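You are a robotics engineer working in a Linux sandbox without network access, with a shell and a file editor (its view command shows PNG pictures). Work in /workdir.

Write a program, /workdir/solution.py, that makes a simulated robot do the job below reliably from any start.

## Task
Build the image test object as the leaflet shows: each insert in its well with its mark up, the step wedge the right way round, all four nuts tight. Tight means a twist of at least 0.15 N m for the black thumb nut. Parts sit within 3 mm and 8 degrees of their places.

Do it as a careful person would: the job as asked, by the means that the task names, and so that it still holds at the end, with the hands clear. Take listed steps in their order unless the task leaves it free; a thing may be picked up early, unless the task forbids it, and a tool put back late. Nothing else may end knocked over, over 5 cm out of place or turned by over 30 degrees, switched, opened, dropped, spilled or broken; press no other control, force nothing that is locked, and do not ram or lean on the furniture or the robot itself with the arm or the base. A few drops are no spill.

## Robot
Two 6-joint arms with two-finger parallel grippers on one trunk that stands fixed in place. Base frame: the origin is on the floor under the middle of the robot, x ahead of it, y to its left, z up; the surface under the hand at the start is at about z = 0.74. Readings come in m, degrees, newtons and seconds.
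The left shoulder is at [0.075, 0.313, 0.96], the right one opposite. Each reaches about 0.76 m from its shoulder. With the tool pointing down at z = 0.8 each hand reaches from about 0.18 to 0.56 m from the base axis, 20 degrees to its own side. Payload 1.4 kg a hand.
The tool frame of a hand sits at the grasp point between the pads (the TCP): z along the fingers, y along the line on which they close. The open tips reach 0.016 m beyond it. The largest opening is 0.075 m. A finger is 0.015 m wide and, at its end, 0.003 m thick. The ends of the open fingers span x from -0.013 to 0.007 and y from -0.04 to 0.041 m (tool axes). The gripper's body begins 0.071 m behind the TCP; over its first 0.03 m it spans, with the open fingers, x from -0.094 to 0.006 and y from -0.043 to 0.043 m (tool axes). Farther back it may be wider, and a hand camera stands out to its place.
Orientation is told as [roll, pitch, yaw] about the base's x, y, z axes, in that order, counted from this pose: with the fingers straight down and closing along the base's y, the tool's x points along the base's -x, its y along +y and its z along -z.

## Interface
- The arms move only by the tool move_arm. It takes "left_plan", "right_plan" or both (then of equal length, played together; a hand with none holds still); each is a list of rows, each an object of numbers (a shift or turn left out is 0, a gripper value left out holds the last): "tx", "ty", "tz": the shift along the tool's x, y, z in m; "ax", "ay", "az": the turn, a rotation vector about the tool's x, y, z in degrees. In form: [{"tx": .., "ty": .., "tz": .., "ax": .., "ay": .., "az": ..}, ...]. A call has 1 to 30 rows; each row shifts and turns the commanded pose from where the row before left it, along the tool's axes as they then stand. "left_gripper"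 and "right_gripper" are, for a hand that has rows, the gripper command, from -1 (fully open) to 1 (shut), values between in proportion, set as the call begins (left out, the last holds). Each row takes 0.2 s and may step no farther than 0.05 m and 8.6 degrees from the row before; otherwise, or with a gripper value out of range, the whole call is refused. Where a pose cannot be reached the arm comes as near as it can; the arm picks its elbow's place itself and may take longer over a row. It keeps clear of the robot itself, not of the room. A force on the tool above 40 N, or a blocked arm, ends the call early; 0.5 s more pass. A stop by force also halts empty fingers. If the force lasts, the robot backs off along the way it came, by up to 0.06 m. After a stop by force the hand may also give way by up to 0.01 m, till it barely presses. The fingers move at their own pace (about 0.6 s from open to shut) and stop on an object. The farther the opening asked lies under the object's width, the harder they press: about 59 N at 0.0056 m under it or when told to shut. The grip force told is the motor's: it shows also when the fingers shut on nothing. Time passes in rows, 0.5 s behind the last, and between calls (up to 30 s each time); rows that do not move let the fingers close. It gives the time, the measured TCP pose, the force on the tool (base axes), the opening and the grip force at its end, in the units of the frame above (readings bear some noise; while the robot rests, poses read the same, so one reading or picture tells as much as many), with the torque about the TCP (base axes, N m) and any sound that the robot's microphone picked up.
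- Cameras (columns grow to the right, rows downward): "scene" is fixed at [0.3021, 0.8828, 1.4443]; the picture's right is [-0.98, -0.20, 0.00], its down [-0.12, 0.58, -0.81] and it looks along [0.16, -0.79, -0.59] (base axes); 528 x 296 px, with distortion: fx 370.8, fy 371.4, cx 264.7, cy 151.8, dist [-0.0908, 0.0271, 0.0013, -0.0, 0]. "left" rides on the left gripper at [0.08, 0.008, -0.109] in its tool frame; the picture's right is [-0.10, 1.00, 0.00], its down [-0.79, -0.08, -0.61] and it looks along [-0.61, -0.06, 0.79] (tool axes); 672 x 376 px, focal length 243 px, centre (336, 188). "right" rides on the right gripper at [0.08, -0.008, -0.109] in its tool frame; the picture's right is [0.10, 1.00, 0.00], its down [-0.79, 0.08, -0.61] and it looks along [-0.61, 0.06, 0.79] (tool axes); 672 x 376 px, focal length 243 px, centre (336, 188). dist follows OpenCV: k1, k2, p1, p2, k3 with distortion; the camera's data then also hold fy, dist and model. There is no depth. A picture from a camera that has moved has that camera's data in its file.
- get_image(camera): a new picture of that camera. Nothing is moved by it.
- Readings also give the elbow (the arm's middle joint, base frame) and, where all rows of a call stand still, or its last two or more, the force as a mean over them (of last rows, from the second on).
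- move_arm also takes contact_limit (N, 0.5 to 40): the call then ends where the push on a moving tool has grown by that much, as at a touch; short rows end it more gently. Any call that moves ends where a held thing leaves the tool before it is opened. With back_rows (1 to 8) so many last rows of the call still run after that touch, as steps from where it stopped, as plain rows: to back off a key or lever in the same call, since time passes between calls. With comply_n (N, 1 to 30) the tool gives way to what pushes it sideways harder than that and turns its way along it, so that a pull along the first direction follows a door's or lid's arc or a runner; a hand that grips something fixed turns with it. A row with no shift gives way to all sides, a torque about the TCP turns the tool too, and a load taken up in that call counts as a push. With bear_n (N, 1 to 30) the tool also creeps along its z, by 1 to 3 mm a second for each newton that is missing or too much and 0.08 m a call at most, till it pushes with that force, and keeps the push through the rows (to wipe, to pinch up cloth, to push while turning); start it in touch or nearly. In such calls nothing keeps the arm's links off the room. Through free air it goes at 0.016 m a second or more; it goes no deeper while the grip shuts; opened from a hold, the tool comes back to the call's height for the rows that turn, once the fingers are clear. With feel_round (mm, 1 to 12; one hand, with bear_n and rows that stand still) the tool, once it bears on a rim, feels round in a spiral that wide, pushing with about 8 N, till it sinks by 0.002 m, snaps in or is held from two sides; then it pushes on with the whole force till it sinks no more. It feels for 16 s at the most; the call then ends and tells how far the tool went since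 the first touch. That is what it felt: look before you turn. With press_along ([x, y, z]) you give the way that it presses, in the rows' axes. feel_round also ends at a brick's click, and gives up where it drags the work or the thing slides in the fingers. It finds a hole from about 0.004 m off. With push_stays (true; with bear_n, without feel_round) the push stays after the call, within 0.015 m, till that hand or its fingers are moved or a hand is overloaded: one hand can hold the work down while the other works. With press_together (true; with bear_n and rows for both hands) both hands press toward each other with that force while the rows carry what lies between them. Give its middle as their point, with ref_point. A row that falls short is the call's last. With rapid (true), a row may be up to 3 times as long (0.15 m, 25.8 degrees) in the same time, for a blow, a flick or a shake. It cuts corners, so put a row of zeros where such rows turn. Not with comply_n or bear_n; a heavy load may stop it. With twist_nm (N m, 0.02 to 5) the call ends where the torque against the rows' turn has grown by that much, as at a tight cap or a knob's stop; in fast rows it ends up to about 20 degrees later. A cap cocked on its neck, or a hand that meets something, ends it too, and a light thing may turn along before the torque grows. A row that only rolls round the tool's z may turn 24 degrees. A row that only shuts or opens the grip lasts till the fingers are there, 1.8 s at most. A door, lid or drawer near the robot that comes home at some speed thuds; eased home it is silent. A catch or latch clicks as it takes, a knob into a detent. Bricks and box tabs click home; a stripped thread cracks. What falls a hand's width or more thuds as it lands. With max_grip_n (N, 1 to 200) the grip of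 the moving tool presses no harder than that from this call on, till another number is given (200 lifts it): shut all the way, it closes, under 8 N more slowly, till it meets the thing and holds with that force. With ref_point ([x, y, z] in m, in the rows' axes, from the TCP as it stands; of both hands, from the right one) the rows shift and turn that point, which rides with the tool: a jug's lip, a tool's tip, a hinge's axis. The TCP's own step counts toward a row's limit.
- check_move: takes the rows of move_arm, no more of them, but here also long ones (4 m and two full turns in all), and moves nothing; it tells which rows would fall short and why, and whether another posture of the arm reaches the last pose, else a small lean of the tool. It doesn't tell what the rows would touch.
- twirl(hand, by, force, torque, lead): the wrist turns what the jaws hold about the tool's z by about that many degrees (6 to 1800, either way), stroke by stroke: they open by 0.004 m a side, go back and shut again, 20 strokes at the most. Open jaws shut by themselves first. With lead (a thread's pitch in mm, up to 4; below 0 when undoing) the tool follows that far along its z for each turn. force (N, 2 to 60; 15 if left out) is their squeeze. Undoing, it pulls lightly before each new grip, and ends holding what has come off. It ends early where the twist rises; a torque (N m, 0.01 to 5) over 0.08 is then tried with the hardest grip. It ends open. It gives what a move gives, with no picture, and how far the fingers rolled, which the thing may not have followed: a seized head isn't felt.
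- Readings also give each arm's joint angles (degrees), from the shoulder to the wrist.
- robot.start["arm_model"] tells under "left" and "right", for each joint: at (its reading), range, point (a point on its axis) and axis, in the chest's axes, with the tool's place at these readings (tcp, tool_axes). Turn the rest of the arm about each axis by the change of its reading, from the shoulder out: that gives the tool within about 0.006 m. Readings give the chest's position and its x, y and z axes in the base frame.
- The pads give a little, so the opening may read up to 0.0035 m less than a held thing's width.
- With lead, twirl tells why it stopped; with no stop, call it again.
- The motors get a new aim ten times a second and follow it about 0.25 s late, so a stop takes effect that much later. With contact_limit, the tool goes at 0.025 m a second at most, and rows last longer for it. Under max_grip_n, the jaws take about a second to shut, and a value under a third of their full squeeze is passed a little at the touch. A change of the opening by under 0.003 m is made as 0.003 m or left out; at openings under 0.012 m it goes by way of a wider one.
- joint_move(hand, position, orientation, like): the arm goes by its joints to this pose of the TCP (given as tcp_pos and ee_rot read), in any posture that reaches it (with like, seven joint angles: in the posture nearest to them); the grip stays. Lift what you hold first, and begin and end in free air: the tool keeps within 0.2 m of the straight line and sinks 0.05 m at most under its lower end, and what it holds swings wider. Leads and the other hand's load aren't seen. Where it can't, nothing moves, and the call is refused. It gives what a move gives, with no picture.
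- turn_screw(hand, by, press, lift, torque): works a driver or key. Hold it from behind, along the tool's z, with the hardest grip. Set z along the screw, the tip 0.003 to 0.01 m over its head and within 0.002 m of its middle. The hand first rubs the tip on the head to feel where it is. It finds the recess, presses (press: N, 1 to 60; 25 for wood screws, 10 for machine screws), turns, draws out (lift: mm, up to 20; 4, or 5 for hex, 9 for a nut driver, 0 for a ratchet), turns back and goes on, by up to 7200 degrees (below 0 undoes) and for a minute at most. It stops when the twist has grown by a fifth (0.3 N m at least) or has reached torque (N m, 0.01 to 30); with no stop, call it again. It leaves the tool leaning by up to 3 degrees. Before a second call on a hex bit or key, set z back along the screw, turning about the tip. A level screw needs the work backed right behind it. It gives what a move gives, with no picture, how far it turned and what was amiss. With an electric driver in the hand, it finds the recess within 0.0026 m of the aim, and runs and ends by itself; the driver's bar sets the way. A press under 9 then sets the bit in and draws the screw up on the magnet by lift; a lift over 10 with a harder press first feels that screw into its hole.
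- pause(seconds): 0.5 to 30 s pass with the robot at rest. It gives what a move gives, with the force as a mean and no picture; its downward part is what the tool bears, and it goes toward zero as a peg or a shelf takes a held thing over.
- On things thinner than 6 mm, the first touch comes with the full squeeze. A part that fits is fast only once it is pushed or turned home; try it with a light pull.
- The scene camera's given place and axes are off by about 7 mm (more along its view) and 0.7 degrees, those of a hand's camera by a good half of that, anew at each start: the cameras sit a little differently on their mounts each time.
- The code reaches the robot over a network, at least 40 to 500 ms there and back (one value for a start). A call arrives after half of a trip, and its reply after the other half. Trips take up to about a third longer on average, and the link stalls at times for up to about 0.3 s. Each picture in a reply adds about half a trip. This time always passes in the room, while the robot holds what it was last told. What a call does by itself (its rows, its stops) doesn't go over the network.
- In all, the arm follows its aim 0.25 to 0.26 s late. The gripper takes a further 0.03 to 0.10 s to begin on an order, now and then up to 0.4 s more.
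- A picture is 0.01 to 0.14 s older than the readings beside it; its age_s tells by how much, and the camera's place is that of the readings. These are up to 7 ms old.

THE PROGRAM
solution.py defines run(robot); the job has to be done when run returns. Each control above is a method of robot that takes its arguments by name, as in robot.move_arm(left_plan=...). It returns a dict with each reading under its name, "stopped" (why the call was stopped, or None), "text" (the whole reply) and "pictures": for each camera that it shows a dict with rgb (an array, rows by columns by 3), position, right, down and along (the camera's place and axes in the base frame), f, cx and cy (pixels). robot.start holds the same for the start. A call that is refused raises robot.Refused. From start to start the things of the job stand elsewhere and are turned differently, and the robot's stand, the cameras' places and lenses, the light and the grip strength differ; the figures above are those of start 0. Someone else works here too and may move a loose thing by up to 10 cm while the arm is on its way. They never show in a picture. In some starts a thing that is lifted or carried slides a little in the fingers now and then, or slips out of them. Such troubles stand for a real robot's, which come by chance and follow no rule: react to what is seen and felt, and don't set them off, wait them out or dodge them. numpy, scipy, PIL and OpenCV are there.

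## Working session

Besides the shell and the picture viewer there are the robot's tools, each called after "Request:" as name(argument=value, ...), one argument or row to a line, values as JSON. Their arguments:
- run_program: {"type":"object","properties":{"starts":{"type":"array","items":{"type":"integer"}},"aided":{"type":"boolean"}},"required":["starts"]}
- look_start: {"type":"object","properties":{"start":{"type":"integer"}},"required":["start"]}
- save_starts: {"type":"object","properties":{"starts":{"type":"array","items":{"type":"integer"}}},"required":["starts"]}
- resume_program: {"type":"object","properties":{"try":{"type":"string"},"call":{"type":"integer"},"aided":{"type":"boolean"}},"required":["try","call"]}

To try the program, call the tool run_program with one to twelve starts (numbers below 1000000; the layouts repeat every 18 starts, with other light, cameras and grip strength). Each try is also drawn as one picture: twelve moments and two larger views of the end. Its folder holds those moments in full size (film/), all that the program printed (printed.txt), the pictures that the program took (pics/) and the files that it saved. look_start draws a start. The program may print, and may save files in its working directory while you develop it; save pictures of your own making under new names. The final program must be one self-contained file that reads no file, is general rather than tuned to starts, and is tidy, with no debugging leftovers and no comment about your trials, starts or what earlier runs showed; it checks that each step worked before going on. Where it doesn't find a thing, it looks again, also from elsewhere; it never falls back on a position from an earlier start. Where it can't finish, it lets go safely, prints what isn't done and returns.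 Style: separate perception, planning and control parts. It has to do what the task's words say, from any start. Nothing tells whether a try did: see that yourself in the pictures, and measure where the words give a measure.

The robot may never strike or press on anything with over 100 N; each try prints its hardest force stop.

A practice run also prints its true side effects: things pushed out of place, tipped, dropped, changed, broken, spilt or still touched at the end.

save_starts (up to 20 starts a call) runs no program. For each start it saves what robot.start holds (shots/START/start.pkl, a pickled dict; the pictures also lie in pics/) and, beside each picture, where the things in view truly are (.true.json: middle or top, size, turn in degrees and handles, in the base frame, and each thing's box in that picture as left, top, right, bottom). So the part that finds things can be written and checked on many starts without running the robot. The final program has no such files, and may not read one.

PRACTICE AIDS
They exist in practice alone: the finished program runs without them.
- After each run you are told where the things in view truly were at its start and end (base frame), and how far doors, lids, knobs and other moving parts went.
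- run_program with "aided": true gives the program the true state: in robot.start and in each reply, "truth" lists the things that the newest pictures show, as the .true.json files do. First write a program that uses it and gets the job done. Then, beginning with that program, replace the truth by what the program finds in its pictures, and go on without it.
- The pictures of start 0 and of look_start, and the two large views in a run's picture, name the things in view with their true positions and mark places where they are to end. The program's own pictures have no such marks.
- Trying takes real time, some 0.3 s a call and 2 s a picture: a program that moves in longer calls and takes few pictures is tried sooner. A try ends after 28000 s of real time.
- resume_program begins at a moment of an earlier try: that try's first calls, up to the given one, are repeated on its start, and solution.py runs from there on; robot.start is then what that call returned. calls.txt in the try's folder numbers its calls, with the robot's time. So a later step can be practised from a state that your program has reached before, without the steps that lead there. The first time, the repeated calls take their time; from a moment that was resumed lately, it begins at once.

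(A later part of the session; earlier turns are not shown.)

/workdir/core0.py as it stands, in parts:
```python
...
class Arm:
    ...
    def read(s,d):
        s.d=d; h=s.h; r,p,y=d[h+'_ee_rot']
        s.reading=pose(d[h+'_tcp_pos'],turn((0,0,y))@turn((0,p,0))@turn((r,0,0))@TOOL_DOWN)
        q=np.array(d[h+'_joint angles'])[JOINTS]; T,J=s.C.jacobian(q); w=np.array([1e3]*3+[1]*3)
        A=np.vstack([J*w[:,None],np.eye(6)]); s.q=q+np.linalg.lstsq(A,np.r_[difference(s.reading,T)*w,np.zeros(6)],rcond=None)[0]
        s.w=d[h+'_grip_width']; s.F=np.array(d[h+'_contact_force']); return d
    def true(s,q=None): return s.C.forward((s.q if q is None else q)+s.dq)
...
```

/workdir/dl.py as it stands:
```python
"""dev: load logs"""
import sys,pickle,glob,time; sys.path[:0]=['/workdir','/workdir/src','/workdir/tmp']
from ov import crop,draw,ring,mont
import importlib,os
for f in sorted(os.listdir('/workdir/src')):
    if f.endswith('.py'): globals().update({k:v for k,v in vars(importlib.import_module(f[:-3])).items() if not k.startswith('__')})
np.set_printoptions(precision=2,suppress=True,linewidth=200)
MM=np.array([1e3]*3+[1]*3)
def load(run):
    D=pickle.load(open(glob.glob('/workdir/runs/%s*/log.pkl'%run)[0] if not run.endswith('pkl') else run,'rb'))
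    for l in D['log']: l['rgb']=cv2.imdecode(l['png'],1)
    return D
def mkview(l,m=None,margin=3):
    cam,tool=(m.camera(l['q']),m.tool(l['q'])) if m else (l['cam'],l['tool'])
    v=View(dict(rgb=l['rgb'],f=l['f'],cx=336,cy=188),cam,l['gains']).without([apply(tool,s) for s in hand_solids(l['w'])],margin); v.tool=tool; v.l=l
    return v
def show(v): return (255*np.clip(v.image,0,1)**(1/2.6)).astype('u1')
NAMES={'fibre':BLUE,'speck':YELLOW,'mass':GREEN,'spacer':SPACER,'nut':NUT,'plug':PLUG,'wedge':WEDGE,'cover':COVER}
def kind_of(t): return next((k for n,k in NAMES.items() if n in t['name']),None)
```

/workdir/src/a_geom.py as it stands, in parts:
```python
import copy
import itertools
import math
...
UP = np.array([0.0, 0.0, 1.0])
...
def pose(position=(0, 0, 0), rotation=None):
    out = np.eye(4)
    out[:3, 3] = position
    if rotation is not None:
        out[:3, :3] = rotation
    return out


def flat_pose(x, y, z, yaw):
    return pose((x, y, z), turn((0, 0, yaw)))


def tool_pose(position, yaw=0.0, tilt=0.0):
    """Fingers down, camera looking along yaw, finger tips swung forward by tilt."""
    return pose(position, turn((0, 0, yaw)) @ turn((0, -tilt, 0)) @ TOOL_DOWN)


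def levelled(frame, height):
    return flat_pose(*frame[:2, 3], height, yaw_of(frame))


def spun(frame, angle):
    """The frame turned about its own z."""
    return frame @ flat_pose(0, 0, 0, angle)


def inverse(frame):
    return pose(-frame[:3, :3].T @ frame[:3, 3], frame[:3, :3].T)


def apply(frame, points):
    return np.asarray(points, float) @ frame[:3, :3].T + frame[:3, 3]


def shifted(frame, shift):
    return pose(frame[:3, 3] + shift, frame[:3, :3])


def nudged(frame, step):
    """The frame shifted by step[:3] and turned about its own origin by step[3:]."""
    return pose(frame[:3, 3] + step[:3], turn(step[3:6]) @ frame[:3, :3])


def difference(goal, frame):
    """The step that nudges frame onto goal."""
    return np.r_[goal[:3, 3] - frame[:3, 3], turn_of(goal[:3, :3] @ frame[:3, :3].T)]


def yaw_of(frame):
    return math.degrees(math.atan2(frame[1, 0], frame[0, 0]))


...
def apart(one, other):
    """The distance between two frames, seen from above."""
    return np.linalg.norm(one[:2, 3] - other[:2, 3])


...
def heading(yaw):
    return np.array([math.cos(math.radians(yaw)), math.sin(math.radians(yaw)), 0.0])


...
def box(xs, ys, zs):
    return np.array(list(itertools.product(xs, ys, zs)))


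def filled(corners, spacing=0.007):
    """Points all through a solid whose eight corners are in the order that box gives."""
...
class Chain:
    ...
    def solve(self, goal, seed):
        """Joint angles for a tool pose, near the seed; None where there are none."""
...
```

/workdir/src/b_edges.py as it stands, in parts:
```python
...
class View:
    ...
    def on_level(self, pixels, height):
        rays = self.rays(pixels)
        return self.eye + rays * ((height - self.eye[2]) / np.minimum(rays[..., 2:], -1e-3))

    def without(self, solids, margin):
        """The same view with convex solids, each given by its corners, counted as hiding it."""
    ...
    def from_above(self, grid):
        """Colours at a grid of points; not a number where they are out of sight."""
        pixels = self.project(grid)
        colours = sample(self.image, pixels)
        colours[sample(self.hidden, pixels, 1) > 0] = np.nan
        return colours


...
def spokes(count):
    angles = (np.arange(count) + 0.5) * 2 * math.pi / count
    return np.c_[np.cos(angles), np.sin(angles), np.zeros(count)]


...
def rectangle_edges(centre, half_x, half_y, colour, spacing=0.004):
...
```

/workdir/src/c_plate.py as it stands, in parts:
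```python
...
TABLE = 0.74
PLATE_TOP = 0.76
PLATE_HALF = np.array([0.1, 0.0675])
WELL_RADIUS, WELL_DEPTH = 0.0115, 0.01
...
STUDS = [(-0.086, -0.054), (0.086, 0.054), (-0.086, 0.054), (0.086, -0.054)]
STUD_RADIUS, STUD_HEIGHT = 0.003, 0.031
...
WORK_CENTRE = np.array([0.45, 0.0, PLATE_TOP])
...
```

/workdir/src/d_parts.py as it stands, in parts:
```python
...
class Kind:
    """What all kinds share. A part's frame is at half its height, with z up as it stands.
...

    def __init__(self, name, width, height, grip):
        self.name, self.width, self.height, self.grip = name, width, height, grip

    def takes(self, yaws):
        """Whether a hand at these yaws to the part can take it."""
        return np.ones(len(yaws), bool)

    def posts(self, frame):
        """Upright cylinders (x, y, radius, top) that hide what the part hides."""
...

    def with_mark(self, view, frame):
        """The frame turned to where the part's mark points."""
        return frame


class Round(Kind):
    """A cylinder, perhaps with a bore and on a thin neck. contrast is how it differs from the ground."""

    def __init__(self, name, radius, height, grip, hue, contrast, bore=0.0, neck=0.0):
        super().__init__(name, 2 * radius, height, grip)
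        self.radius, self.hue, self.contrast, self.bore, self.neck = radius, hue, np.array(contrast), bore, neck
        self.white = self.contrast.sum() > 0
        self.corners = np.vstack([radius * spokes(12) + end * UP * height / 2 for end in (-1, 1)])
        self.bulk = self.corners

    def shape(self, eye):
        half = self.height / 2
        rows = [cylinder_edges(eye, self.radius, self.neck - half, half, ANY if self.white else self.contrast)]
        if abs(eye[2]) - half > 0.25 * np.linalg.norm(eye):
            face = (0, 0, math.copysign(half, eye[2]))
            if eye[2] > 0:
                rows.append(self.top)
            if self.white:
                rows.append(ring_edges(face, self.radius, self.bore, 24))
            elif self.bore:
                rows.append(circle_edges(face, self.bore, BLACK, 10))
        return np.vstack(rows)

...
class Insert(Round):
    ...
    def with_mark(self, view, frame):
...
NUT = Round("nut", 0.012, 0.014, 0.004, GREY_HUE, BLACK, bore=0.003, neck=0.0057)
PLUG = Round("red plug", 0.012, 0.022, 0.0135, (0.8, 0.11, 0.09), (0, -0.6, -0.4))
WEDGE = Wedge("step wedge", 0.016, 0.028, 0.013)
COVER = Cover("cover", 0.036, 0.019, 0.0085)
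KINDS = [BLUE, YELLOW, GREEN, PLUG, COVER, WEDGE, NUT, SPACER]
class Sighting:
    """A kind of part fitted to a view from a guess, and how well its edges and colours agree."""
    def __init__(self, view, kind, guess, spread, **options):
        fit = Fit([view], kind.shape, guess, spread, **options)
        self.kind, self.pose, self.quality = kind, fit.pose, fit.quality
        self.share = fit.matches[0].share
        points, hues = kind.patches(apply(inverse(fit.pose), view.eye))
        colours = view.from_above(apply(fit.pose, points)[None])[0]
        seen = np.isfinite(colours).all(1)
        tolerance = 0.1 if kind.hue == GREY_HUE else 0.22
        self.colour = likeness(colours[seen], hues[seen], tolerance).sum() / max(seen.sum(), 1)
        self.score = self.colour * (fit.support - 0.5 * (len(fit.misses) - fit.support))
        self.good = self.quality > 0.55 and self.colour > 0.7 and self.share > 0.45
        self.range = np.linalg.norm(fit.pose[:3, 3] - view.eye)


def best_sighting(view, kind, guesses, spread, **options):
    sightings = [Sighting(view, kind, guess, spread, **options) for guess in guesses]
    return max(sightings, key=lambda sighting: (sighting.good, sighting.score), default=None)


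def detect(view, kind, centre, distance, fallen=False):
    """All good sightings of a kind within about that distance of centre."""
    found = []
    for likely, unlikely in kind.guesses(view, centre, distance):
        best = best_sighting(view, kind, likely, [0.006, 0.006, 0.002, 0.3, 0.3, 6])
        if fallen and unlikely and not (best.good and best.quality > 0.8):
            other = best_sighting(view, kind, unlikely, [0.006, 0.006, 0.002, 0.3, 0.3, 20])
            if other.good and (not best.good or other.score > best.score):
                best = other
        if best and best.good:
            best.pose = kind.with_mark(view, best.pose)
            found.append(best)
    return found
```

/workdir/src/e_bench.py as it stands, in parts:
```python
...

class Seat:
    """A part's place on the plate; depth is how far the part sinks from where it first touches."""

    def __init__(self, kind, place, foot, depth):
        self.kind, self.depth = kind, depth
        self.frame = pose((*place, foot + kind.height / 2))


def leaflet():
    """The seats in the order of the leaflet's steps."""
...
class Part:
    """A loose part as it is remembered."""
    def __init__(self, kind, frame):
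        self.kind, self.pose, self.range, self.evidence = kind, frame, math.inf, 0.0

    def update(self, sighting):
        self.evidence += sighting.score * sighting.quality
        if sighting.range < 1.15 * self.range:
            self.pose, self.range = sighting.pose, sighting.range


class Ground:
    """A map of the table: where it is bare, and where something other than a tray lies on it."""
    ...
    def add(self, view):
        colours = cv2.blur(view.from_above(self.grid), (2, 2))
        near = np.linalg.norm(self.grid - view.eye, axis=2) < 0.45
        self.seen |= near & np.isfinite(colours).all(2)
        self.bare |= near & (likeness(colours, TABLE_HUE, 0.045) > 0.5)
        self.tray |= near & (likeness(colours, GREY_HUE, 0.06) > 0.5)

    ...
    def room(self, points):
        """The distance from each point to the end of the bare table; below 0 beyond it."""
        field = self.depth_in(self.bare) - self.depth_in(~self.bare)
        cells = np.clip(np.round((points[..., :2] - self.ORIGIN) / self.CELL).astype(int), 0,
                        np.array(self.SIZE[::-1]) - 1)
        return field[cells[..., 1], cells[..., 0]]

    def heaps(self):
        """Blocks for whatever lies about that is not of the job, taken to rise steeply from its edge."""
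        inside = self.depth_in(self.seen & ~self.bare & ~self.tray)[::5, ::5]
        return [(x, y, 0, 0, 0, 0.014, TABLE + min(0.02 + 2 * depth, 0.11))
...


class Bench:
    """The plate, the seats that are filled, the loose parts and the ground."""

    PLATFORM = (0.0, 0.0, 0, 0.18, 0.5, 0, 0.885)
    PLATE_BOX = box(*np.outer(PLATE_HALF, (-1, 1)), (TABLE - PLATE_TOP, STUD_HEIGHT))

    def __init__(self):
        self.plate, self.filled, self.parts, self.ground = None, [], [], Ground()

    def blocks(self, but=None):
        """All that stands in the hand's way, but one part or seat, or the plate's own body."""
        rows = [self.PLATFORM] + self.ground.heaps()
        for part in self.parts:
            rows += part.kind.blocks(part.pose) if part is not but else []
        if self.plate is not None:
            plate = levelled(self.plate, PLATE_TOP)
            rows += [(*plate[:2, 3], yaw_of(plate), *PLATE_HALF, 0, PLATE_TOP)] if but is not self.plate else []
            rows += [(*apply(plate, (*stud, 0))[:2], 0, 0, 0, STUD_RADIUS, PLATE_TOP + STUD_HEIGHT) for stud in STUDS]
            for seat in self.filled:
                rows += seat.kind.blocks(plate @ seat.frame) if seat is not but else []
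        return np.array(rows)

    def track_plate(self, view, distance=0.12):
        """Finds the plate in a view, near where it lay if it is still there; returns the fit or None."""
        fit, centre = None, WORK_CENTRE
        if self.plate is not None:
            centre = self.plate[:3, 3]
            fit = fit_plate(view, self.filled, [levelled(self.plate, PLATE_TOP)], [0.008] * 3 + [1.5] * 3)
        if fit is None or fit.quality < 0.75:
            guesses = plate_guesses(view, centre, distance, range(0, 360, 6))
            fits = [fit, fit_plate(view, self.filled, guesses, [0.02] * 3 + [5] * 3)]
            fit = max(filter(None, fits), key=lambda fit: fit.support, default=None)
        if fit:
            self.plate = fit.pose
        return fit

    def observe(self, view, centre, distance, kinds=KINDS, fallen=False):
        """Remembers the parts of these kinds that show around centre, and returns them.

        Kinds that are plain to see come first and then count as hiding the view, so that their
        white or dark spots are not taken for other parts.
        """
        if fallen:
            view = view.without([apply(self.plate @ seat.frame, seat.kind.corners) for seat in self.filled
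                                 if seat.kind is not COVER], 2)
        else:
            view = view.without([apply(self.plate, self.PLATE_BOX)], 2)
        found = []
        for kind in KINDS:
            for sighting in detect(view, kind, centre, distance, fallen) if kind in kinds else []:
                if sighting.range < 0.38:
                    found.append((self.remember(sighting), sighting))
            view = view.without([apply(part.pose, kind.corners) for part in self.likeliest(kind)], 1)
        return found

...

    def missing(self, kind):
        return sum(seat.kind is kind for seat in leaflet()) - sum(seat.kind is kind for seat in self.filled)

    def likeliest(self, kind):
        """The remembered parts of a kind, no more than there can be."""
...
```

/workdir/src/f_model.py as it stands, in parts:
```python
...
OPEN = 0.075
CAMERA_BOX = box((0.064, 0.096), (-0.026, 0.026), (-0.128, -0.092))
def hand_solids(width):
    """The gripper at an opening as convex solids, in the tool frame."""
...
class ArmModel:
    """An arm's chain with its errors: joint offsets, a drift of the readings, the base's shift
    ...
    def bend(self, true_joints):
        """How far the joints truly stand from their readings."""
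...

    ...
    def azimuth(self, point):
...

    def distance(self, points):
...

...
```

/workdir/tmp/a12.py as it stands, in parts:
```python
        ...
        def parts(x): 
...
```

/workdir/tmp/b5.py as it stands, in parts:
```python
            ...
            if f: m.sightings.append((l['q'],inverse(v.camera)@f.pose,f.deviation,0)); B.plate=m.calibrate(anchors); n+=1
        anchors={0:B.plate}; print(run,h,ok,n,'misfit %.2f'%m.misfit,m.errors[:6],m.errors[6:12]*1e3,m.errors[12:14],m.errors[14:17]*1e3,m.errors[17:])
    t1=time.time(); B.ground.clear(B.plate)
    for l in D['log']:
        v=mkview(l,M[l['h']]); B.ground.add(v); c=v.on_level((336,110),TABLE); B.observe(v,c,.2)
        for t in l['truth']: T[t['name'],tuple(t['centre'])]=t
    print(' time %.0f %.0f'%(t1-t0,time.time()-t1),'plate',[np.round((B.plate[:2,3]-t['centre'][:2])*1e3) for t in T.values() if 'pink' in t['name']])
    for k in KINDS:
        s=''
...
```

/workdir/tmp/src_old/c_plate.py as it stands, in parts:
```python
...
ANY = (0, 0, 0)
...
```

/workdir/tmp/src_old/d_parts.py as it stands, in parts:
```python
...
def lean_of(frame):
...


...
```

View /workdir/tmp/m.png

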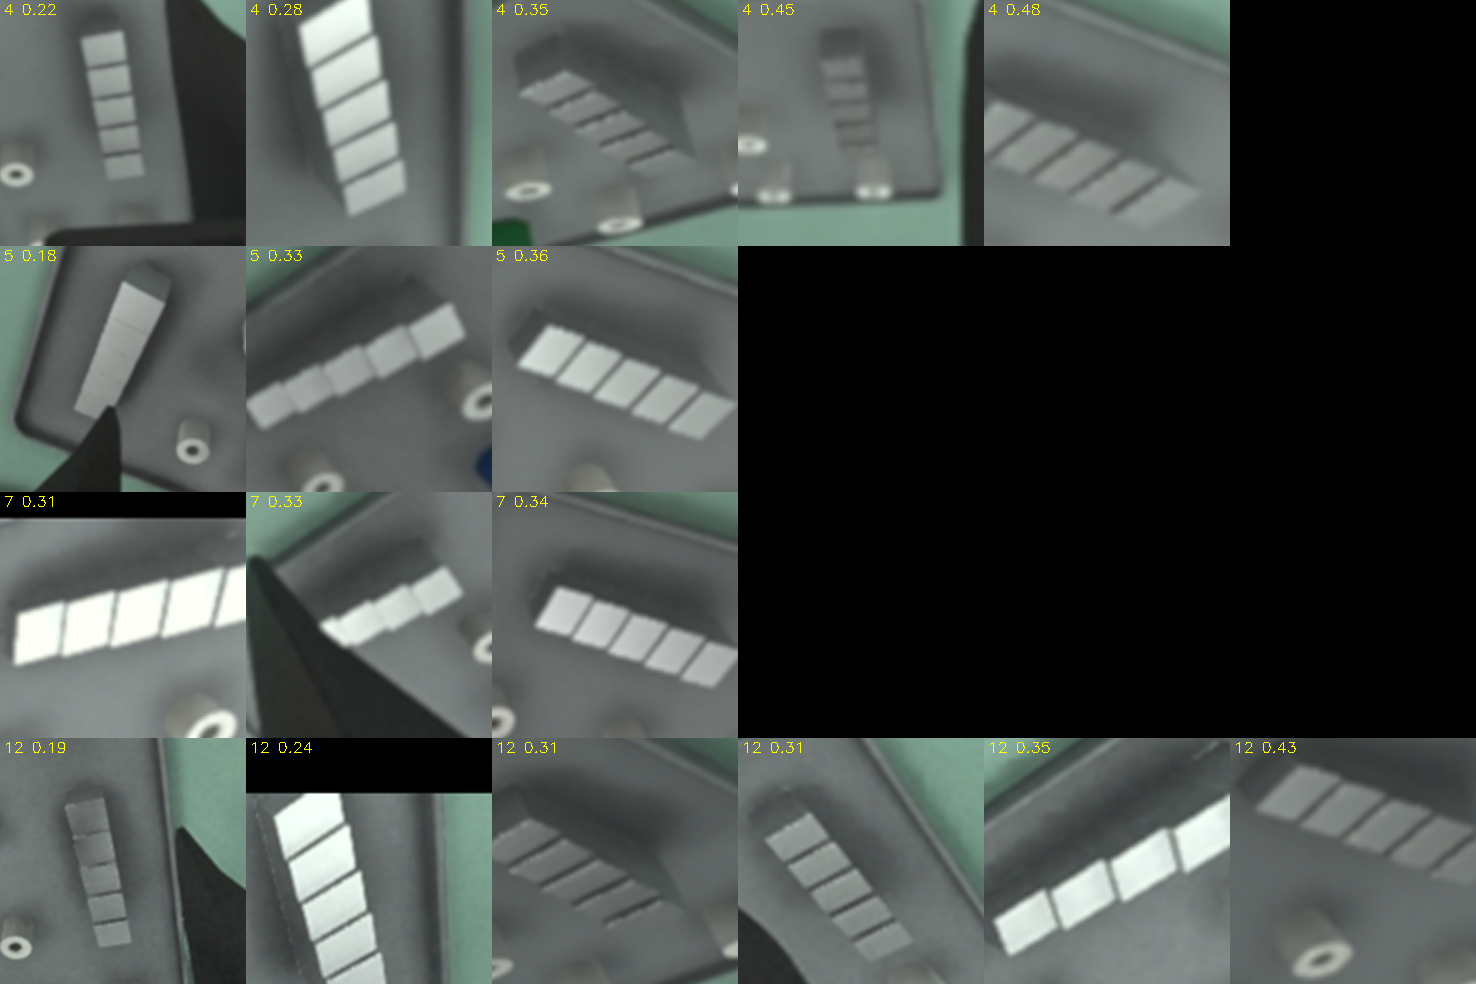

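```bash
cd /workdir; python3 - <<'E'
s=open('src/d_parts.py').read()
s=s.replace('''    def with_mark(self, view, frame):
        """The frame turned to where the part's mark points."""
        return frame
''','''    def with_mark(self, view, frame):
        """The frame turned to where the part's mark points."""
        return frame

    def rivals(self, frame):
        """Poses that one view alone may confuse with this one."""
        return []
''')
s=s.replace('''    def shape(self, eye):
        def across(''','''    def rivals(self, frame):
        return [spun(frame, flip) @ pose((0, 0.0144 * steps, 0)) for flip in (0, 180) for steps in range(-2, 3)]

    def shape(self, eye):
        def across(''')
s=s.replace('''        self.kind, self.pose, self.quality = kind, fit.pose, fit.quality
''','''        self.view, self.kind, self.quality = view, kind, fit.quality
        self.pose = kind.with_mark(view, fit.pose) if lean_of(fit.pose) < 20 else fit.pose
''')
s=s.replace('''            best.pose = kind.with_mark(view, best.pose)
''','')
s=s.replace('''    def __init__(self, name, width, height, grip):
        self.name, self.width, self.height, self.grip = name, width, height, grip
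''','''    def __init__(self, name, width, height, grip):
        self.name, self.width, self.height, self.grip = name, width, height, grip

    @property
    def span(self):
        """How far the part reaches from its middle."""
        return np.linalg.norm(self.corners[:, :2], axis=1).max()
''')
open('src/d_parts.py','w').write(s)
s=open('src/e_bench.py').read()
s=s.replace('''        self.kind, self.pose, self.range, self.evidence = kind, frame, math.inf, 0.0

    def update(self, sighting):
        self.evidence += sighting.score * sighting.quality
        if sighting.range < 1.15 * self.range:
            self.pose, self.range = sighting.pose, sighting.range
''','''        self.kind, self.pose, self.range, self.evidence, self.views = kind, frame, math.inf, 0.0, []

    def update(self, sighting):
        """Takes the pose of the nearest or newest sighting, after all views have judged its rivals."""
        self.evidence += sighting.score * sighting.quality
        if sighting.range < max(1.15 * self.range, 0.2):
            self.pose, self.range = sighting.pose, sighting.range
            self.views.insert(0, sighting.view)
        else:
            self.views.append(sighting.view)
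        trials = [[Sighting(view, self.kind, rival, [0.003] * 3 + [0.3, 0.3, 3]) for view in self.views[:8]]
                  for rival in self.kind.rivals(self.pose)]
        if trials:
            self.pose = max(trials, key=lambda trial: sum(entry.score for entry in trial))[0].pose
''')
s=s.replace("colours = cv2.blur(view.from_above(self.grid), (2, 2))","colours = cv2.GaussianBlur(view.from_above(self.grid), (3, 3), 0.5)")
a=s.index("    def observe("); b=s.index("    def missing(")
s=s[:a]+'''    def observe(self, views, centre=None, distance=0.2, fallen=False):
        """Remembers the parts that show around centre, or around the middle of each view.

        Kinds that are plain to see come first and then count as hiding the views, so that their
        white or dark spots are not taken for other parts.
        """
        solids = [apply(self.plate, self.PLATE_BOX)]
        if fallen:
            solids = [apply(self.plate @ seat.frame, seat.kind.corners) for seat in self.filled
                      if seat.kind is not COVER]
        for kind in KINDS:
            views = [view.without(solids, 1) for view in views]
            for view in views if self.missing(kind) else []:
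                middle = view.on_level(view.centre * (1, 0.6), TABLE) if centre is None else centre
                for sighting in detect(view, kind, middle, distance, fallen):
                    if sighting.range < 0.38 and 0.17 < sighting.pose[0, 3] < 0.7:
                        self.remember(sighting)
            solids = [apply(part.pose, kind.corners) for part in self.likeliest(kind)]

    def remember(self, sighting):
        kind = sighting.kind
        known = [part for part in self.parts
                 if part.kind is kind and apart(part.pose, sighting.pose) < kind.span + 0.008]
        if not known:
            known = [Part(kind, sighting.pose)]
            self.parts += known
        known[0].update(sighting)

    def confirm(self, view, part):
        """Looks for a part close to where it is remembered; tells whether it is there."""
        spread = [0.006, 0.006, 0.004, 0.3, 0.3, 5]
        guesses = [shifted(part.pose, shift) for shift in np.vstack([np.zeros(3), 0.006 * spokes(6)])]
        best = best_sighting(view, part.kind, guesses, spread)
        if not best.good or best.quality < 0.75:
            guesses = [sighting.pose for sighting in detect(view, part.kind, part.pose[:3, 3], 0.05, True)
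                       if apart(sighting.pose, part.pose) < 0.025]
            best = best_sighting(view, part.kind, guesses + [best.pose], spread)
        if best.good:
            part.update(best)
        return best.good

'''+s[b:]
open('src/e_bench.py','w').write(s)
s=open('tmp/b5.py').read()
s=s.replace('''    for l in D['log']:
        v=mkview(l,M[l['h']]); B.ground.add(v); c=v.on_level((336,110),TABLE); B.observe(v,c,.2)
''','''    V=[mkview(l,M[l['h']]) for l in D['log']]; B.observe(V)
    for l,v in zip(D['log'],V):
        B.ground.add(v)
''').replace("print(run,h,ok,n,'misfit %.2f'%m.misfit,m.errors[:6],m.errors[6:12]*1e3,m.errors[12:14],m.errors[14:17]*1e3,m.errors[17:])","").replace("for k in KINDS:","for k in KINDS[4:]:")
open('tmp/b5.py','w').write(s)
E
time ./r b5 014_start4 014_start5 014_start7 014_start12 015_start0
```

```text
 time 2 11 plate [array([-2., -9.])]
   cover  591:(-6,-11,1)y-4
   step wedge  376:(2,-8,-1)y0 14:X(0.70,0.06)
   nut  269:X(0.49,-0.19) 146:X(0.64,-0.21) 140:X(0.54,-0.20) 118:X(0.59,-0.20)
   spacer  183:(2,-8,-2) 154:(2,-9,-1) 61:X(0.44,0.45) 49:(3,-7,1)
 time 2 12 plate [array([-3., -3.])]
   cover  527:(-4,-5,-1)y0
   step wedge  473:(-1,0,-2)y0 27:X(0.69,0.12)
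   nut  129:X(0.59,-0.34) 93:X(0.54,-0.34) 50:X(0.49,-0.34) 41:X(0.65,-0.34) 4:X(0.53,0.29)
   spacer  446:(-1,0,-2) 249:(0,0,0) 210:(-1,0,-2) 203:X(0.44,0.31)
 time 2 11 plate [array([ 3., -7.])]
   cover  466:(0,-10,-1)y0
   step wedge  303:(4,-7,-1)y0
   nut  50:X(0.64,-0.39) 47:X(0.54,-0.39) 45:X(0.59,-0.39) 30:X(0.49,-0.39) 5:X(0.63,0.26)
   spacer  343:(4,-7,-2) 228:(5,-7,-1) 183:X(0.45,0.25) 166:(4,-7,0)
 time 2 12 plate [array([16.,  8.])]
   cover  664:(16,7,0)y0
   step wedge  510:(13,8,0)y0 26:X(0.50,0.27)
   nut  181:X(0.51,-0.23) 129:(13,5,3) 113:(15,5,3) 50:(15,8,3)
   spacer  397:(13,9,-1) 200:(12,8,-1) 186:(11,10,-1) 110:(11,7,0)
 time 2 14 plate [array([6., 7.])]
   cover  397:(-2,3,-5)y0
   step wedge  32:X(0.57,-0.30) 17:X(0.57,-0.12) 13:X(0.55,-0.27)
   nut  224:X(0.48,-0.28) 154:X(0.58,-0.28) 142:X(0.62,-0.28) 130:X(0.53,-0.28) 50:X(0.48,-0.28)
   spacer  62:(4,8,-1) 61:X(0.62,-0.10) 36:X(0.63,-0.12)
real	1m8.906s
user	1m8.873s
sys	0m0.423s
```

View /workdir/tmp/m.png

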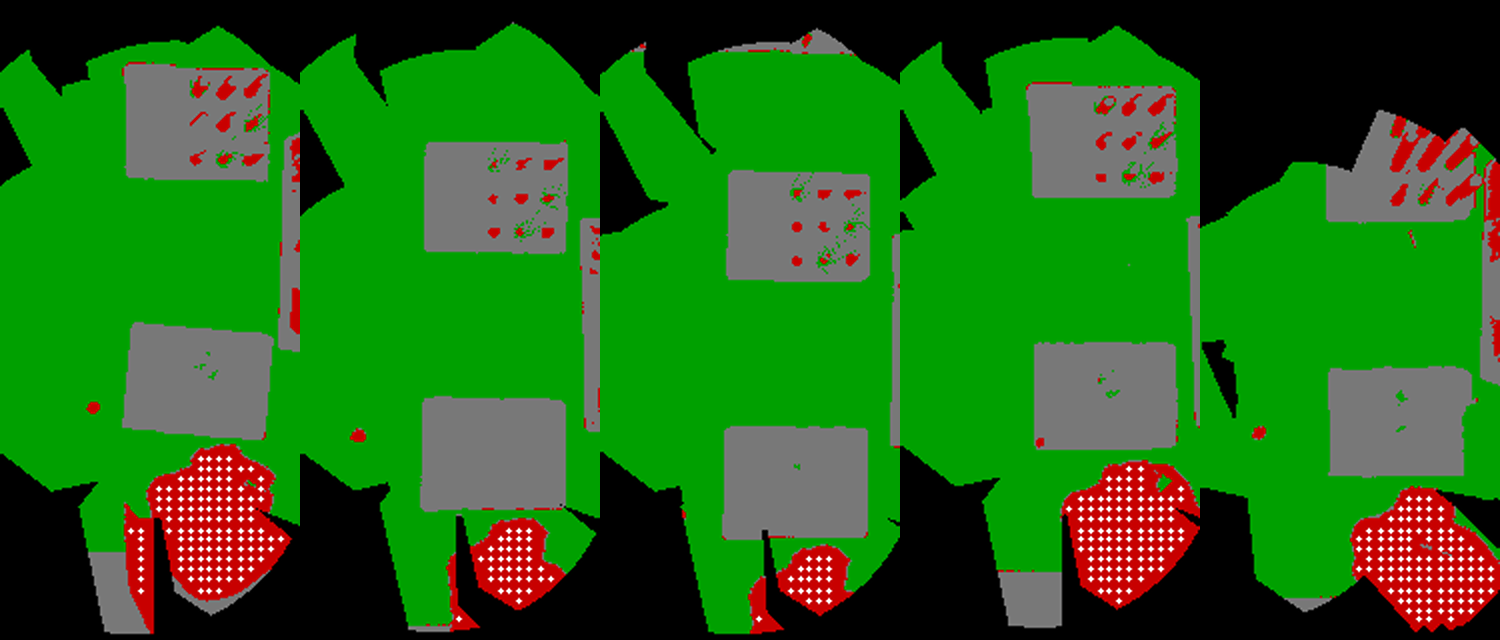

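```bash
cd /workdir; python3 - <<'E'
s=open('src/e_bench.py').read()
a=s.index("    def blocks(self, but=None)"); b=s.index("    def track_plate(")
s=s[:a]+'''    def blocks(self, but=None):
        """All that stands in the hand's way, but one part or seat, or the plate."""
        rows = [PLATFORM, (0, 0, 0, 1, 1, 0, TABLE)] + self.ground.heaps()
        for part in itertools.chain(*map(self.likeliest, KINDS)):
            rows += part.kind.blocks(part.pose) if part is not but else []
        if self.plate is not None and but is not self.plate:
            plate = levelled(self.plate, PLATE_TOP)
            rows.append((*plate[:2, 3], yaw_of(plate), *PLATE_HALF, 0, PLATE_TOP))
            rows += [(*apply(plate, (*stud, 0))[:2], 0, 0, 0, STUD_RADIUS, PLATE_TOP + STUD_HEIGHT) for stud in STUDS]
            for seat in self.filled:
                rows += seat.kind.blocks(plate @ seat.frame) if seat is not but else []
        return np.array(rows)

'''+s[b:]
s=s.replace('''    PLATFORM = (0.0, 0.0, 0, 0.18, 0.5, 0, 0.885)
''','')
s=s.replace('''class Seat:''','''PLATFORM = (0.0, 0.0, 0, 0.165, 0.5, 0, 0.865)


class Seat:''').replace("-----\n\n\nPLATFORM","-----\n\nPLATFORM")
s=s.replace('''    def missing(self, kind):
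        return sum(seat.kind is kind for seat in leaflet()) - sum(seat.kind is kind for seat in self.filled)
''','''    def open_seats(self):
        return [seat for seat in self.seats if seat not in self.filled]

    def missing(self, kind):
        return sum(seat.kind is kind for seat in self.open_seats())
''')
s=s.replace('''        self.plate, self.filled, self.parts, self.ground = None, [], [], Ground()''','''        self.plate, self.seats, self.filled, self.parts, self.ground = None, leaflet(), [], [], Ground()''')
s=s.replace('''    def open_seats(self):''','''    def height_in_seat(self, view, seat):
        """How far its part stands above a seat; None if no such part shows there."""
        frame = self.plate @ seat.frame
        guesses = [frame @ pose(rise * UP) for rise in np.arange(0, seat.depth, 0.004)]
        best = best_sighting(view, seat.kind, guesses, [0.0006, 0.0006, 0.004, 0.5, 0.5, 1])
        return (inverse(frame) @ best.pose)[2, 3] if best.good else None

    def open_seats(self):''')
open('src/e_bench.py','w').write(s)
s=open('src/a_geom.py').read()
s=s.replace("import itertools","import functools\nimport itertools")
open('src/a_geom.py','w').write(s)
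E
cat > src/g_plan.py <<'E'
from f_model import *
# ----------------------------------------------------------------------------
# Planning: clearance, paths and viewpoints
# ----------------------------------------------------------------------------


@functools.lru_cache(maxsize=None)
def hand_points(width):
    return np.vstack([filled(solid) for solid in hand_solids(width) + [CAMERA_BOX]])


def clearance(points, blocks, enough=0.03):
    """The least gap between points and blocks. Passing over a block counts 4 mm more."""
    low, high = points.min(0), points.max(0)
    size = (np.hypot(blocks[:, 3], blocks[:, 4]) + blocks[:, 5] + enough)[:, None]
    near = ((blocks[:, :2] > low[:2] - size) & (blocks[:, :2] < high[:2] + size)).all(1)
    least = enough
    for x, y, yaw, half_x, half_y, rounding, top in blocks[near & (blocks[:, 6] > low[2] - enough)]:
        lower = points[points[:, 2] < top + least]
        east, north, (cosine, sine, _) = lower[:, 0] - x, lower[:, 1] - y, heading(yaw)
        beside = np.hypot(np.maximum(np.abs(east * cosine + north * sine) - half_x, 0),
                          np.maximum(np.abs(north * cosine - east * sine) - half_y, 0)) - rounding
        least = np.maximum(beside, lower[:, 2] - top + 0.004).min(initial=least)
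    return least


def eased(steps):
    """Shares of a way that is that many full steps long, slow at both ends."""
    count = max(1, math.ceil(steps) + 1)
    sizes = np.minimum(1, np.minimum((np.arange(count) + 1) / 2, (count - np.arange(count) - 0.3) / 2))
    while steps / sizes.sum() > 1:
        sizes = np.insert(sizes, len(sizes) // 2, 1)
    return np.cumsum(sizes) / sizes.sum()


def follow(model, start, tools):
    """The joint path through some tool poses; None if one is out of reach."""
    path = [start]
    for tool in tools:
        path.append(model.solve(tool, path[-1], elbow=15.5, margin=0.5))
        if path[-1] is None:
            return None
    return path[1:]


def line(model, start, goal, pace=0.015):
    """A straight path from some joints to a tool pose, in steps of at most pace."""
    tool = model.tool(start)
    way = difference(goal, tool)
    steps = max(np.linalg.norm(way[:3]) / pace, np.linalg.norm(way[3:]) / 6)
    return follow(model, start, [nudged(tool, way * share) for share in eased(steps)])


def sweep(model, start, goal):
    """A smooth joint path that does not sag below the line between its ends."""
    tools = [model.tool(start + (goal - start) * share) for share in np.linspace(0, 1, 7)]
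    steps = np.array([difference(after, before) for before, after in zip(tools, tools[1:])])
    length = np.maximum(np.linalg.norm(steps[:, :3], axis=1) / 0.036, np.linalg.norm(steps[:, 3:], axis=1) / 7)
    path = []
    for share in eased(6 * length.max()):
        joints = start + (goal - start) * share
        tool = model.tool(joints)
        sag = tools[0][2, 3] + share * (tools[-1][2, 3] - tools[0][2, 3]) - tool[2, 3]
        raised = model.solve(shifted(tool, sag * UP), joints) if sag > 0.002 else None
        path.append(joints if raised is None else raised)
    return path


def route(model, start, goal, points, blocks):
    """A path up, across and down that keeps some points of the tool frame well clear of the blocks."""
    first, last = model.tool(start), model.tool(goal)
    options = []
    for rise in (0, 0.015, 0.03, 0.045, 0.06, 0.08, 0.11):
        level = min(first[2, 3], last[2, 3]) + rise
        up, down = ([] if level < tool[2, 3] + 0.002 else line(model, joints, shifted(tool, (level - tool[2, 3]) * UP), 0.025)
                    for joints, tool in ((start, first), (goal, last)))
        if up is None or down is None:
            break
        up, down = [start] + up, down[::-1] + [goal]
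        across = sweep(model, up[-1], down[0])
        gap = min(clearance(apply(model.tool(joints), points), blocks) for joints in up[-1:] + across)
        options.append((gap - 0.05 * rise, up[1:] + across + down[1:]))
        if gap > 0.018:
            break
    return max(options, key=lambda option: option[0])[1]


def viewpoint(model, blocks, target, height, swing, least_tilt=0):
    """Joints from which the camera, that high above target, sees it clear of the fingers."""
    for rise, tilt in itertools.product((0, 0.03, 0.06), range(least_tilt, 45, 5)):
        tool = tool_pose((0, 0, 0), model.azimuth(target) + model.side * swing, tilt)
        ray = tool[:3, :3] @ (-0.3, 0, 0.95)
        tool = shifted(tool, target - ray * (height + rise) / -ray[2] - tool[:3, :3] @ model.mount[:3, 3])
        joints = model.solve(tool, elbow=32)
        if joints is not None and clearance(apply(tool, hand_points(OPEN)), blocks) > 0.025:
            return joints
    return None


# ----------------------------------------------------------------------------
# Planning: how to take a part and where to put it
# ----------------------------------------------------------------------------

YAWS, TILTS = np.arange(0, 360, 18), np.arange(0, 50, 10)
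TAKING, LEAVING = 0.018, 0.007
RELAY_EFFORT = 4.0


def grasp_pose(kind, yaw, tilt):
    """The tool's pose in the frame of a standing part."""
    tool = tool_pose((0, 0, 0), yaw, tilt)
    pad, tips = apply(tool, (0, 0, 0.011)), apply(tool, box((-0.005, 0.006), (0,), (0.016,)))
    return shifted(tool, (-pad[0], -pad[1], kind.grip - kind.height / 2 - tips[:, 2].min()))


def effort(model, tool, width, blocks):
    """How awkward a tool pose is, by a straight elbow, a wrist near its end and things close by."""
    joints = model.solve(tool, elbow=24, margin=3) if model.distance(tool[:3, 3]) < 0.7 else None
    if joints is None:
        return math.inf
    points = apply(tool, hand_points(round(width, 3)))
    gap = min(clearance(points, blocks, 0.008), clearance(points, np.array([PLATFORM]), 0.04) - 0.019)
    if gap < 0.001:
        return math.inf
    elbow = joints[2] + min(0, model.bend(joints)[2])
    return (max(0, 52 - elbow) / 14) ** 2 + (joints[5] / 110) ** 4 + ((0.008 - gap) / 0.004) ** 2


def efforts(model, kind, frame, room, blocks, wanted):
    """The efforts of holding a part at frame, by tilt and by yaw, for the wanted yaws."""
    table = np.full((len(TILTS), len(YAWS)), math.inf)
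    for row, column in itertools.product(range(len(TILTS)), np.flatnonzero(wanted)):
        tool = frame @ grasp_pose(kind, YAWS[column], TILTS[row])
        table[row, column] = effort(model, tool, kind.width + room, blocks) + (TILTS[row] / 28) ** 2
    return table


def spins(kind):
    return range(0, 360, kind.symmetry or YAWS[1])


def stroke(model, frame, blocks):
    """The effort of turning a nut at frame clockwise, and the hand's first and last yaw in that frame."""
    yaws = model.azimuth(frame[:3, 3]) - yaw_of(frame) + np.arange(108, -109, -12)
    gains = [1 - effort(model, frame @ grasp_pose(NUT, yaw, 0), NUT.width + 0.01, blocks) / 6 for yaw in yaws]
    gain, first, last = max((sum(gains[first:last + 1]), first, last)
                            for first, last in itertools.combinations(range(len(yaws)), 2))
    return 8 * (1 - gain / len(yaws)) if gain > 3 else math.inf, yaws[first], yaws[last]


def seat_efforts(model, bench, seat):
    """The efforts of seating a part, by the tilt and the yaw with which it was taken."""
    kind, frame, blocks = seat.kind, levelled(bench.plate, PLATE_TOP) @ seat.frame, bench.blocks()
    if kind is NUT:
        return np.where(TILTS == 0, stroke(model, frame, blocks)[0], math.inf)[:, None] + np.zeros(len(YAWS))
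    table = 1.5 * efforts(model, kind, frame, LEAVING, blocks, kind.takes(YAWS))
    return np.min([np.roll(table, -spin // YAWS[1], 1) for spin in spins(kind)], 0)


def free_spot(bench, kind, models, near, but=None):
    """A bare spot of the table, handy for these arms and near some points; None if there is none."""
    spots = bench.ground.grid[::4, ::4].reshape(-1, 3)
    spots = spots[(bench.ground.room(spots) > kind.span + 0.02) & (spots[:, 0] > 0.25)]
    costs = (sum((np.maximum(0, np.abs(model.distance(spots) - 0.35) - 0.06) / 0.03) ** 2 for model in models)
             + sum(np.linalg.norm(spots - point, axis=1) for point in near) / 0.1)
    blocks = bench.blocks(but)[2:]
    for spot in spots[np.argsort(costs)]:
        if clearance(spot[None] - 0.1 * UP, blocks, 0.2) > kind.span + 0.035:
            return pose(spot + UP * kind.height / 2)
    return None


def choose_grasp(bench, models, part, seat):
    """The arm and the grasp with which to take a part, and the pose at which to set it down and
    take it anew, if it does not go straight to its seat. None if there is no way."""
    kind, blocks = part.kind, bench.blocks(part)
    takes = {model: efforts(model, kind, part.pose, TAKING, blocks, kind.takes(YAWS)) for model in models}
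    leaves = {model: seat_efforts(model, bench, seat) for model in models}
    options = [(takes[model] + leaves[model], model, None) for model in models]
    for giver, taker in itertools.product(models, repeat=2):
        if takes[giver].min() + leaves[taker].min() + RELAY_EFFORT >= min(option[0].min() for option in options):
            continue
        spot = free_spot(bench, kind, (giver, taker), (part.pose[:3, 3], bench.plate[:3, 3]), part)
        if spot is None:
            continue
        tables = {model: efforts(model, kind, spot, TAKING, blocks, YAWS >= 0) for model in {giver, taker}}
        for shift, yaw in enumerate(YAWS):
            onward = (np.roll(tables[taker], -shift, 1) + leaves[taker]).min() + RELAY_EFFORT
            options.append((takes[giver] + np.roll(tables[giver], -shift, 1) + onward, giver, spun(spot, yaw)))
    table, model, spot = min(options, key=lambda option: option[0].min())
    row, column = np.unravel_index(table.argmin(), table.shape)
    return (model, grasp_pose(kind, YAWS[column], TILTS[row]), spot) if table.min() < math.inf else None


def choose_spin(model, kind, grip, frame, blocks, choices):
    """The turn about its axis with which a held part is put at frame most easily; None if none will do."""
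    costs = [effort(model, spun(frame, spin) @ inverse(grip), kind.width + LEAVING, blocks) for spin in choices]
    return choices[np.argmin(costs)] if min(costs) < math.inf else None


# ----------------------------------------------------------------------------
# Planning: bringing the plate within reach
# ----------------------------------------------------------------------------

WEB = Kind("web between two wells", 0.02, WELL_DEPTH, 0.0025)
WEBS = [flat_pose(x, y, -WELL_DEPTH / 2, yaw)
        for x, y, yaw in ((0.003, 0, 90), (-0.016, 0.019, 0), (-0.016, -0.019, 0))]
PLATE_RIM = np.vstack([rectangle_edges((0, 0, 0), *PLATE_HALF, ANY, 0.016)[:, :2],
                       box(*np.outer(PLATE_HALF, (-1, 1)))])


def carried(places, points):
    """Points of the plate's frame for rows of x, y and yaw."""
    turned = np.exp(1j * np.radians(places[..., 2:])) * (points @ (1, 1j))
    return np.stack([turned.real, turned.imag], -1) + places[..., None, :2]


def place_efforts(bench, models, places):
    """How awkward the open seats are with the plate at each of these places."""
    total = np.zeros(len(places))
    for seat in bench.open_seats():
        points = carried(places, seat.frame[None, :2, 3])[:, 0]
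        sources = np.array([part.pose[:3, 3] for part in bench.likeliest(seat.kind)] or [WORK_CENTRE])
        supplier = min(models, key=lambda model: model.distance(sources).mean())
        handy, scale = (0.42, 0.018) if seat.kind is NUT else (0.47, 0.04)
        total += np.min([(np.maximum(0, model.distance(points) - handy) / scale) ** 2
                         + RELAY_EFFORT * (model is not supplier) for model in models], 0)
        total += (np.maximum(0, 0.275 - points[:, 0]) / 0.018) ** 2
    return total


def plate_route(bench, models):
    """Places (x, y, yaw) over which to slide the plate: out to a free spot, round, and to its goal."""
    start = np.r_[bench.plate[:2, 3], yaw_of(bench.plate)]
    xs, ys = np.arange(0.28, 0.5, 0.01), np.arange(-0.16, 0.17, 0.01)
    goals = box(xs, ys, start[2] + np.arange(-100, 101, 10))
    gaps = bench.ground.room(carried(goals, PLATE_RIM)).min(1)
    costs = (place_efforts(bench, models, goals) + np.abs(goals[:, 2] - start[2]) / 90
             + (np.maximum(0, 0.016 - gaps) / 0.004) ** 2)
    if place_efforts(bench, models, start[None])[0] < costs.min() + 3:
        return []
    options = []
    for index in np.argsort(costs)[:200:5]:
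        turning = box(xs, ys)
        corners = [np.broadcast_to(start, (len(turning), 3)), np.insert(turning, 2, start[2], 1),
                   np.insert(turning, 2, goals[index, 2], 1), np.broadcast_to(goals[index], (len(turning), 3))]
        ways = np.hstack([np.linspace(first, last, 12, axis=1) for first, last in zip(corners, corners[1:])])
        gaps = bench.ground.room(carried(ways, PLATE_RIM)).min(2)
        totals = (costs[index] + ((np.maximum(0, 0.016 - gaps) / 0.005) ** 2).mean(1) * 4
                  + np.linalg.norm(np.diff(ways[..., :2], axis=1), axis=2).sum(1) / 0.1)
        options.append((totals.min(), [corner[totals.argmin()] for corner in corners]))
    corners = min(options, key=lambda option: option[0])[1]
    return [first + (last - first) * share for first, last in zip(corners, corners[1:]) if np.any(first != last)
            for share in eased(np.linalg.norm((last - first) / (0.012, 0.012, 5)))]


def choose_haul(bench, models, places):
    """The arm and the hold (in the plate's frame) that slide the plate over the most of these places."""
    plates = [levelled(bench.plate, PLATE_TOP)] + [flat_pose(x, y, PLATE_TOP, yaw) for x, y, yaw in places]
    blocks, options = bench.blocks(bench.plate), []
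    for model, web, yaw, tilt in itertools.product(models, WEBS, (0, 180), (0, 10, 20, 27)):
        hold = web @ grasp_pose(WEB, yaw, tilt)
        costs = list(itertools.takewhile(math.isfinite, (effort(model, plate @ hold, WEB.width, blocks)
                                                         for plate in plates)))
        if len(costs) > 1:
            cost = costs[0] + (tilt / 15) ** 2 + 100 * np.linalg.norm(web[:2, 3]) + 20 * (1 - len(costs) / len(plates))
            options.append((cost, model, hold, plates[1:len(costs)]))
    return min(options, key=lambda option: option[0])[1:] if options else None
E
cat > tmp/synth.py <<'E'
from dl import *
import json
def synth(s):
    S=pickle.load(open(f'shots/{s}/start.pkl','rb')); T={}
    for f in glob.glob(f'shots/{s}/pics/*.true.json'):
        d=json.load(open(f)); d=d if isinstance(d,list) else d.get('things',d)
        for t in d: T[(t['name'],str(t['centre']))]=t
    B=Bench(); g=B.ground; g.seen[:]=1; g.bare[:]=1
    def rect(x,y,yaw,hx,hy): m=(np.abs(apply(inverse(flat_pose(x,y,0,yaw)),g.grid)[...,:2])<(hx,hy)).all(2); g.bare[m]=0; g.tray[m]=1
    def add(k,P): p=Part(k,P); p.evidence=100; B.parts.append(p)
    for t in T.values():
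        k=kind_of(t); P=flat_pose(*t['centre'],t['yaw'])
        if k is None: B.plate=levelled(P,.76); continue
        if k is not NUT: add(k,P)
        if k is WEDGE: rect(*apply(P,(.104,.036,0))[:2],t['yaw'],.143,.11)
        if k is COVER:
            rect(*apply(P,(0,-.035,0))[:2],t['yaw'],.143,.11)
            for x in (-.052,0,.052,.104): add(NUT,P@pose((x,-.108,-.002)))
            m=np.linalg.norm(g.grid[...,:2]-apply(P,(0,-.27,0))[:2],axis=2)<.11; g.bare[m]=0
        if k is PLUG: rect(*t['centre'][:2],0,.013,.013)
    return B,[ArmModel(S,h) for h in ('left','right')]
if len(sys.argv)>1 and sys.argv[0]=='synth':
  for s in map(int,sys.argv[1:]):
    B,M=synth(s); t0=time.time(); out='%d from %s'%(s,np.round([*B.plate[:2,3]*100,yaw_of(B.plate)]))
    for k in range(5):
        pl=plate_route(B,M)
        if not pl: break
        h=choose_haul(B,M,pl)
        if not h: out+=' NO HOLD'; break
        m,hold,P=h; B.plate=P[-1]; out+=' %s t%d %d/%d gap%d->%s'%('RL'[m.side>0],180-lean_of(hold),len(P),len(pl),1e3*B.ground.room(carried(np.array(pl),PLATE_RIM)).min(),np.round([*B.plate[:2,3]*100,yaw_of(B.plate)]))
    print(out,'%.0fs'%(time.time()-t0)); out='   '; t0=time.time()
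    for seat in B.seats:
        ps=B.likeliest(seat.kind)
        if not ps: out+=' ?'; B.filled.append(seat); continue
        p=min(ps,key=lambda p:min(m.distance(p.pose[:3,3]) for m in M)); out+=' '+seat.kind.name[0]+':'
        for k in range(3):
            c=choose_grasp(B,M,p,seat)
            if c is None: out+='NONE'; break
            m,g,spot=c; out+='%s%d'%('RL'[m.side>0],round((180-lean_of(g))/10))
            if spot is None: break
            p.pose=spot
        if seat.kind is NUT: e,a,b=stroke(m,B.plate@seat.frame,B.blocks()); out+='/%d'%(a-b)
        B.parts.remove(p); B.filled.append(seat)
    print(out,'%.0fs'%(time.time()-t0))
E
(./r synth 0 1 2 3 4 5 6 7 8 > tmp/o1.txt 2>&1 &) ; ./r synth 9 10 11 12 13 14 15 16 17 > tmp/o2.txt 2>&1; sleep 10; cat tmp/o1.txt tmp/o2.txt
```

```text
Traceback (most recent call last):
  File "<string>", line 1, in <module>
    import sys; sys.path.insert(0,'/workdir'); sys.argv=sys.argv[1:]; exec(open('tmp/'+sys.argv[0]+'.py').read())
                                                                      ~~~~^^^^^^^^^^^^^^^^^^^^^^^^^^^^^^^^^^^^^^^
  File "<string>", line 1, in <module>
    import sys; sys.path.insert(0,'/workdir'); sys.argv=sys.argv[1:]; exec(open('tmp/'+sys.argv[0]+'.py').read())
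    ^^^^^^^^^^^^^^^^
  File "/workdir/dl.py", line 6, in <module>
    if f.endswith('.py'): globals().update({k:v for k,v in vars(importlib.import_module(f[:-3])).items() if not k.startswith('__')})
                                                                ~~~~~~~~~~~~~~~~~~~~~~~^^^^^^^^
  File "/workdir/src/g_plan.py", line 209, in <module>
    box(*np.outer(PLATE_HALF, (-1, 1)))])
    ~~~^^^^^^^^^^^^^^^^^^^^^^^^^^^^^^^^
TypeError: box() missing 1 required positional argument: 'zs'
Traceback (most recent call last):
  File "<string>", line 1, in <module>
    import sys; sys.path.insert(0,'/workdir'); sys.argv=sys.argv[1:]; exec(open('tmp/'+sys.argv[0]+'.py').read())
                                                                      ~~~~^^^^^^^^^^^^^^^^^^^^^^^^^^^^^^^^^^^^^^^
  File "<string>", line 1, in <module>
    import sys; sys.path.insert(0,'/workdir'); sys.argv=sys.argv[1:]; exec(open('tmp/'+sys.argv[0]+'.py').read())
    ^^^^^^^^^^^^^^^^
  File "/workdir/dl.py", line 6, in <module>
    if f.endswith('.py'): globals().update({k:v for k,v in vars(importlib.import_module(f[:-3])).items() if not k.startswith('__')})
                                                                ~~~~~~~~~~~~~~~~~~~~~~~^^^^^^^^
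  File "/workdir/src/g_plan.py", line 209, in <module>
    box(*np.outer(PLATE_HALF, (-1, 1)))])
    ~~~^^^^^^^^^^^^^^^^^^^^^^^^^^^^^^^^
TypeError: box() missing 1 required positional argument: 'zs'
```

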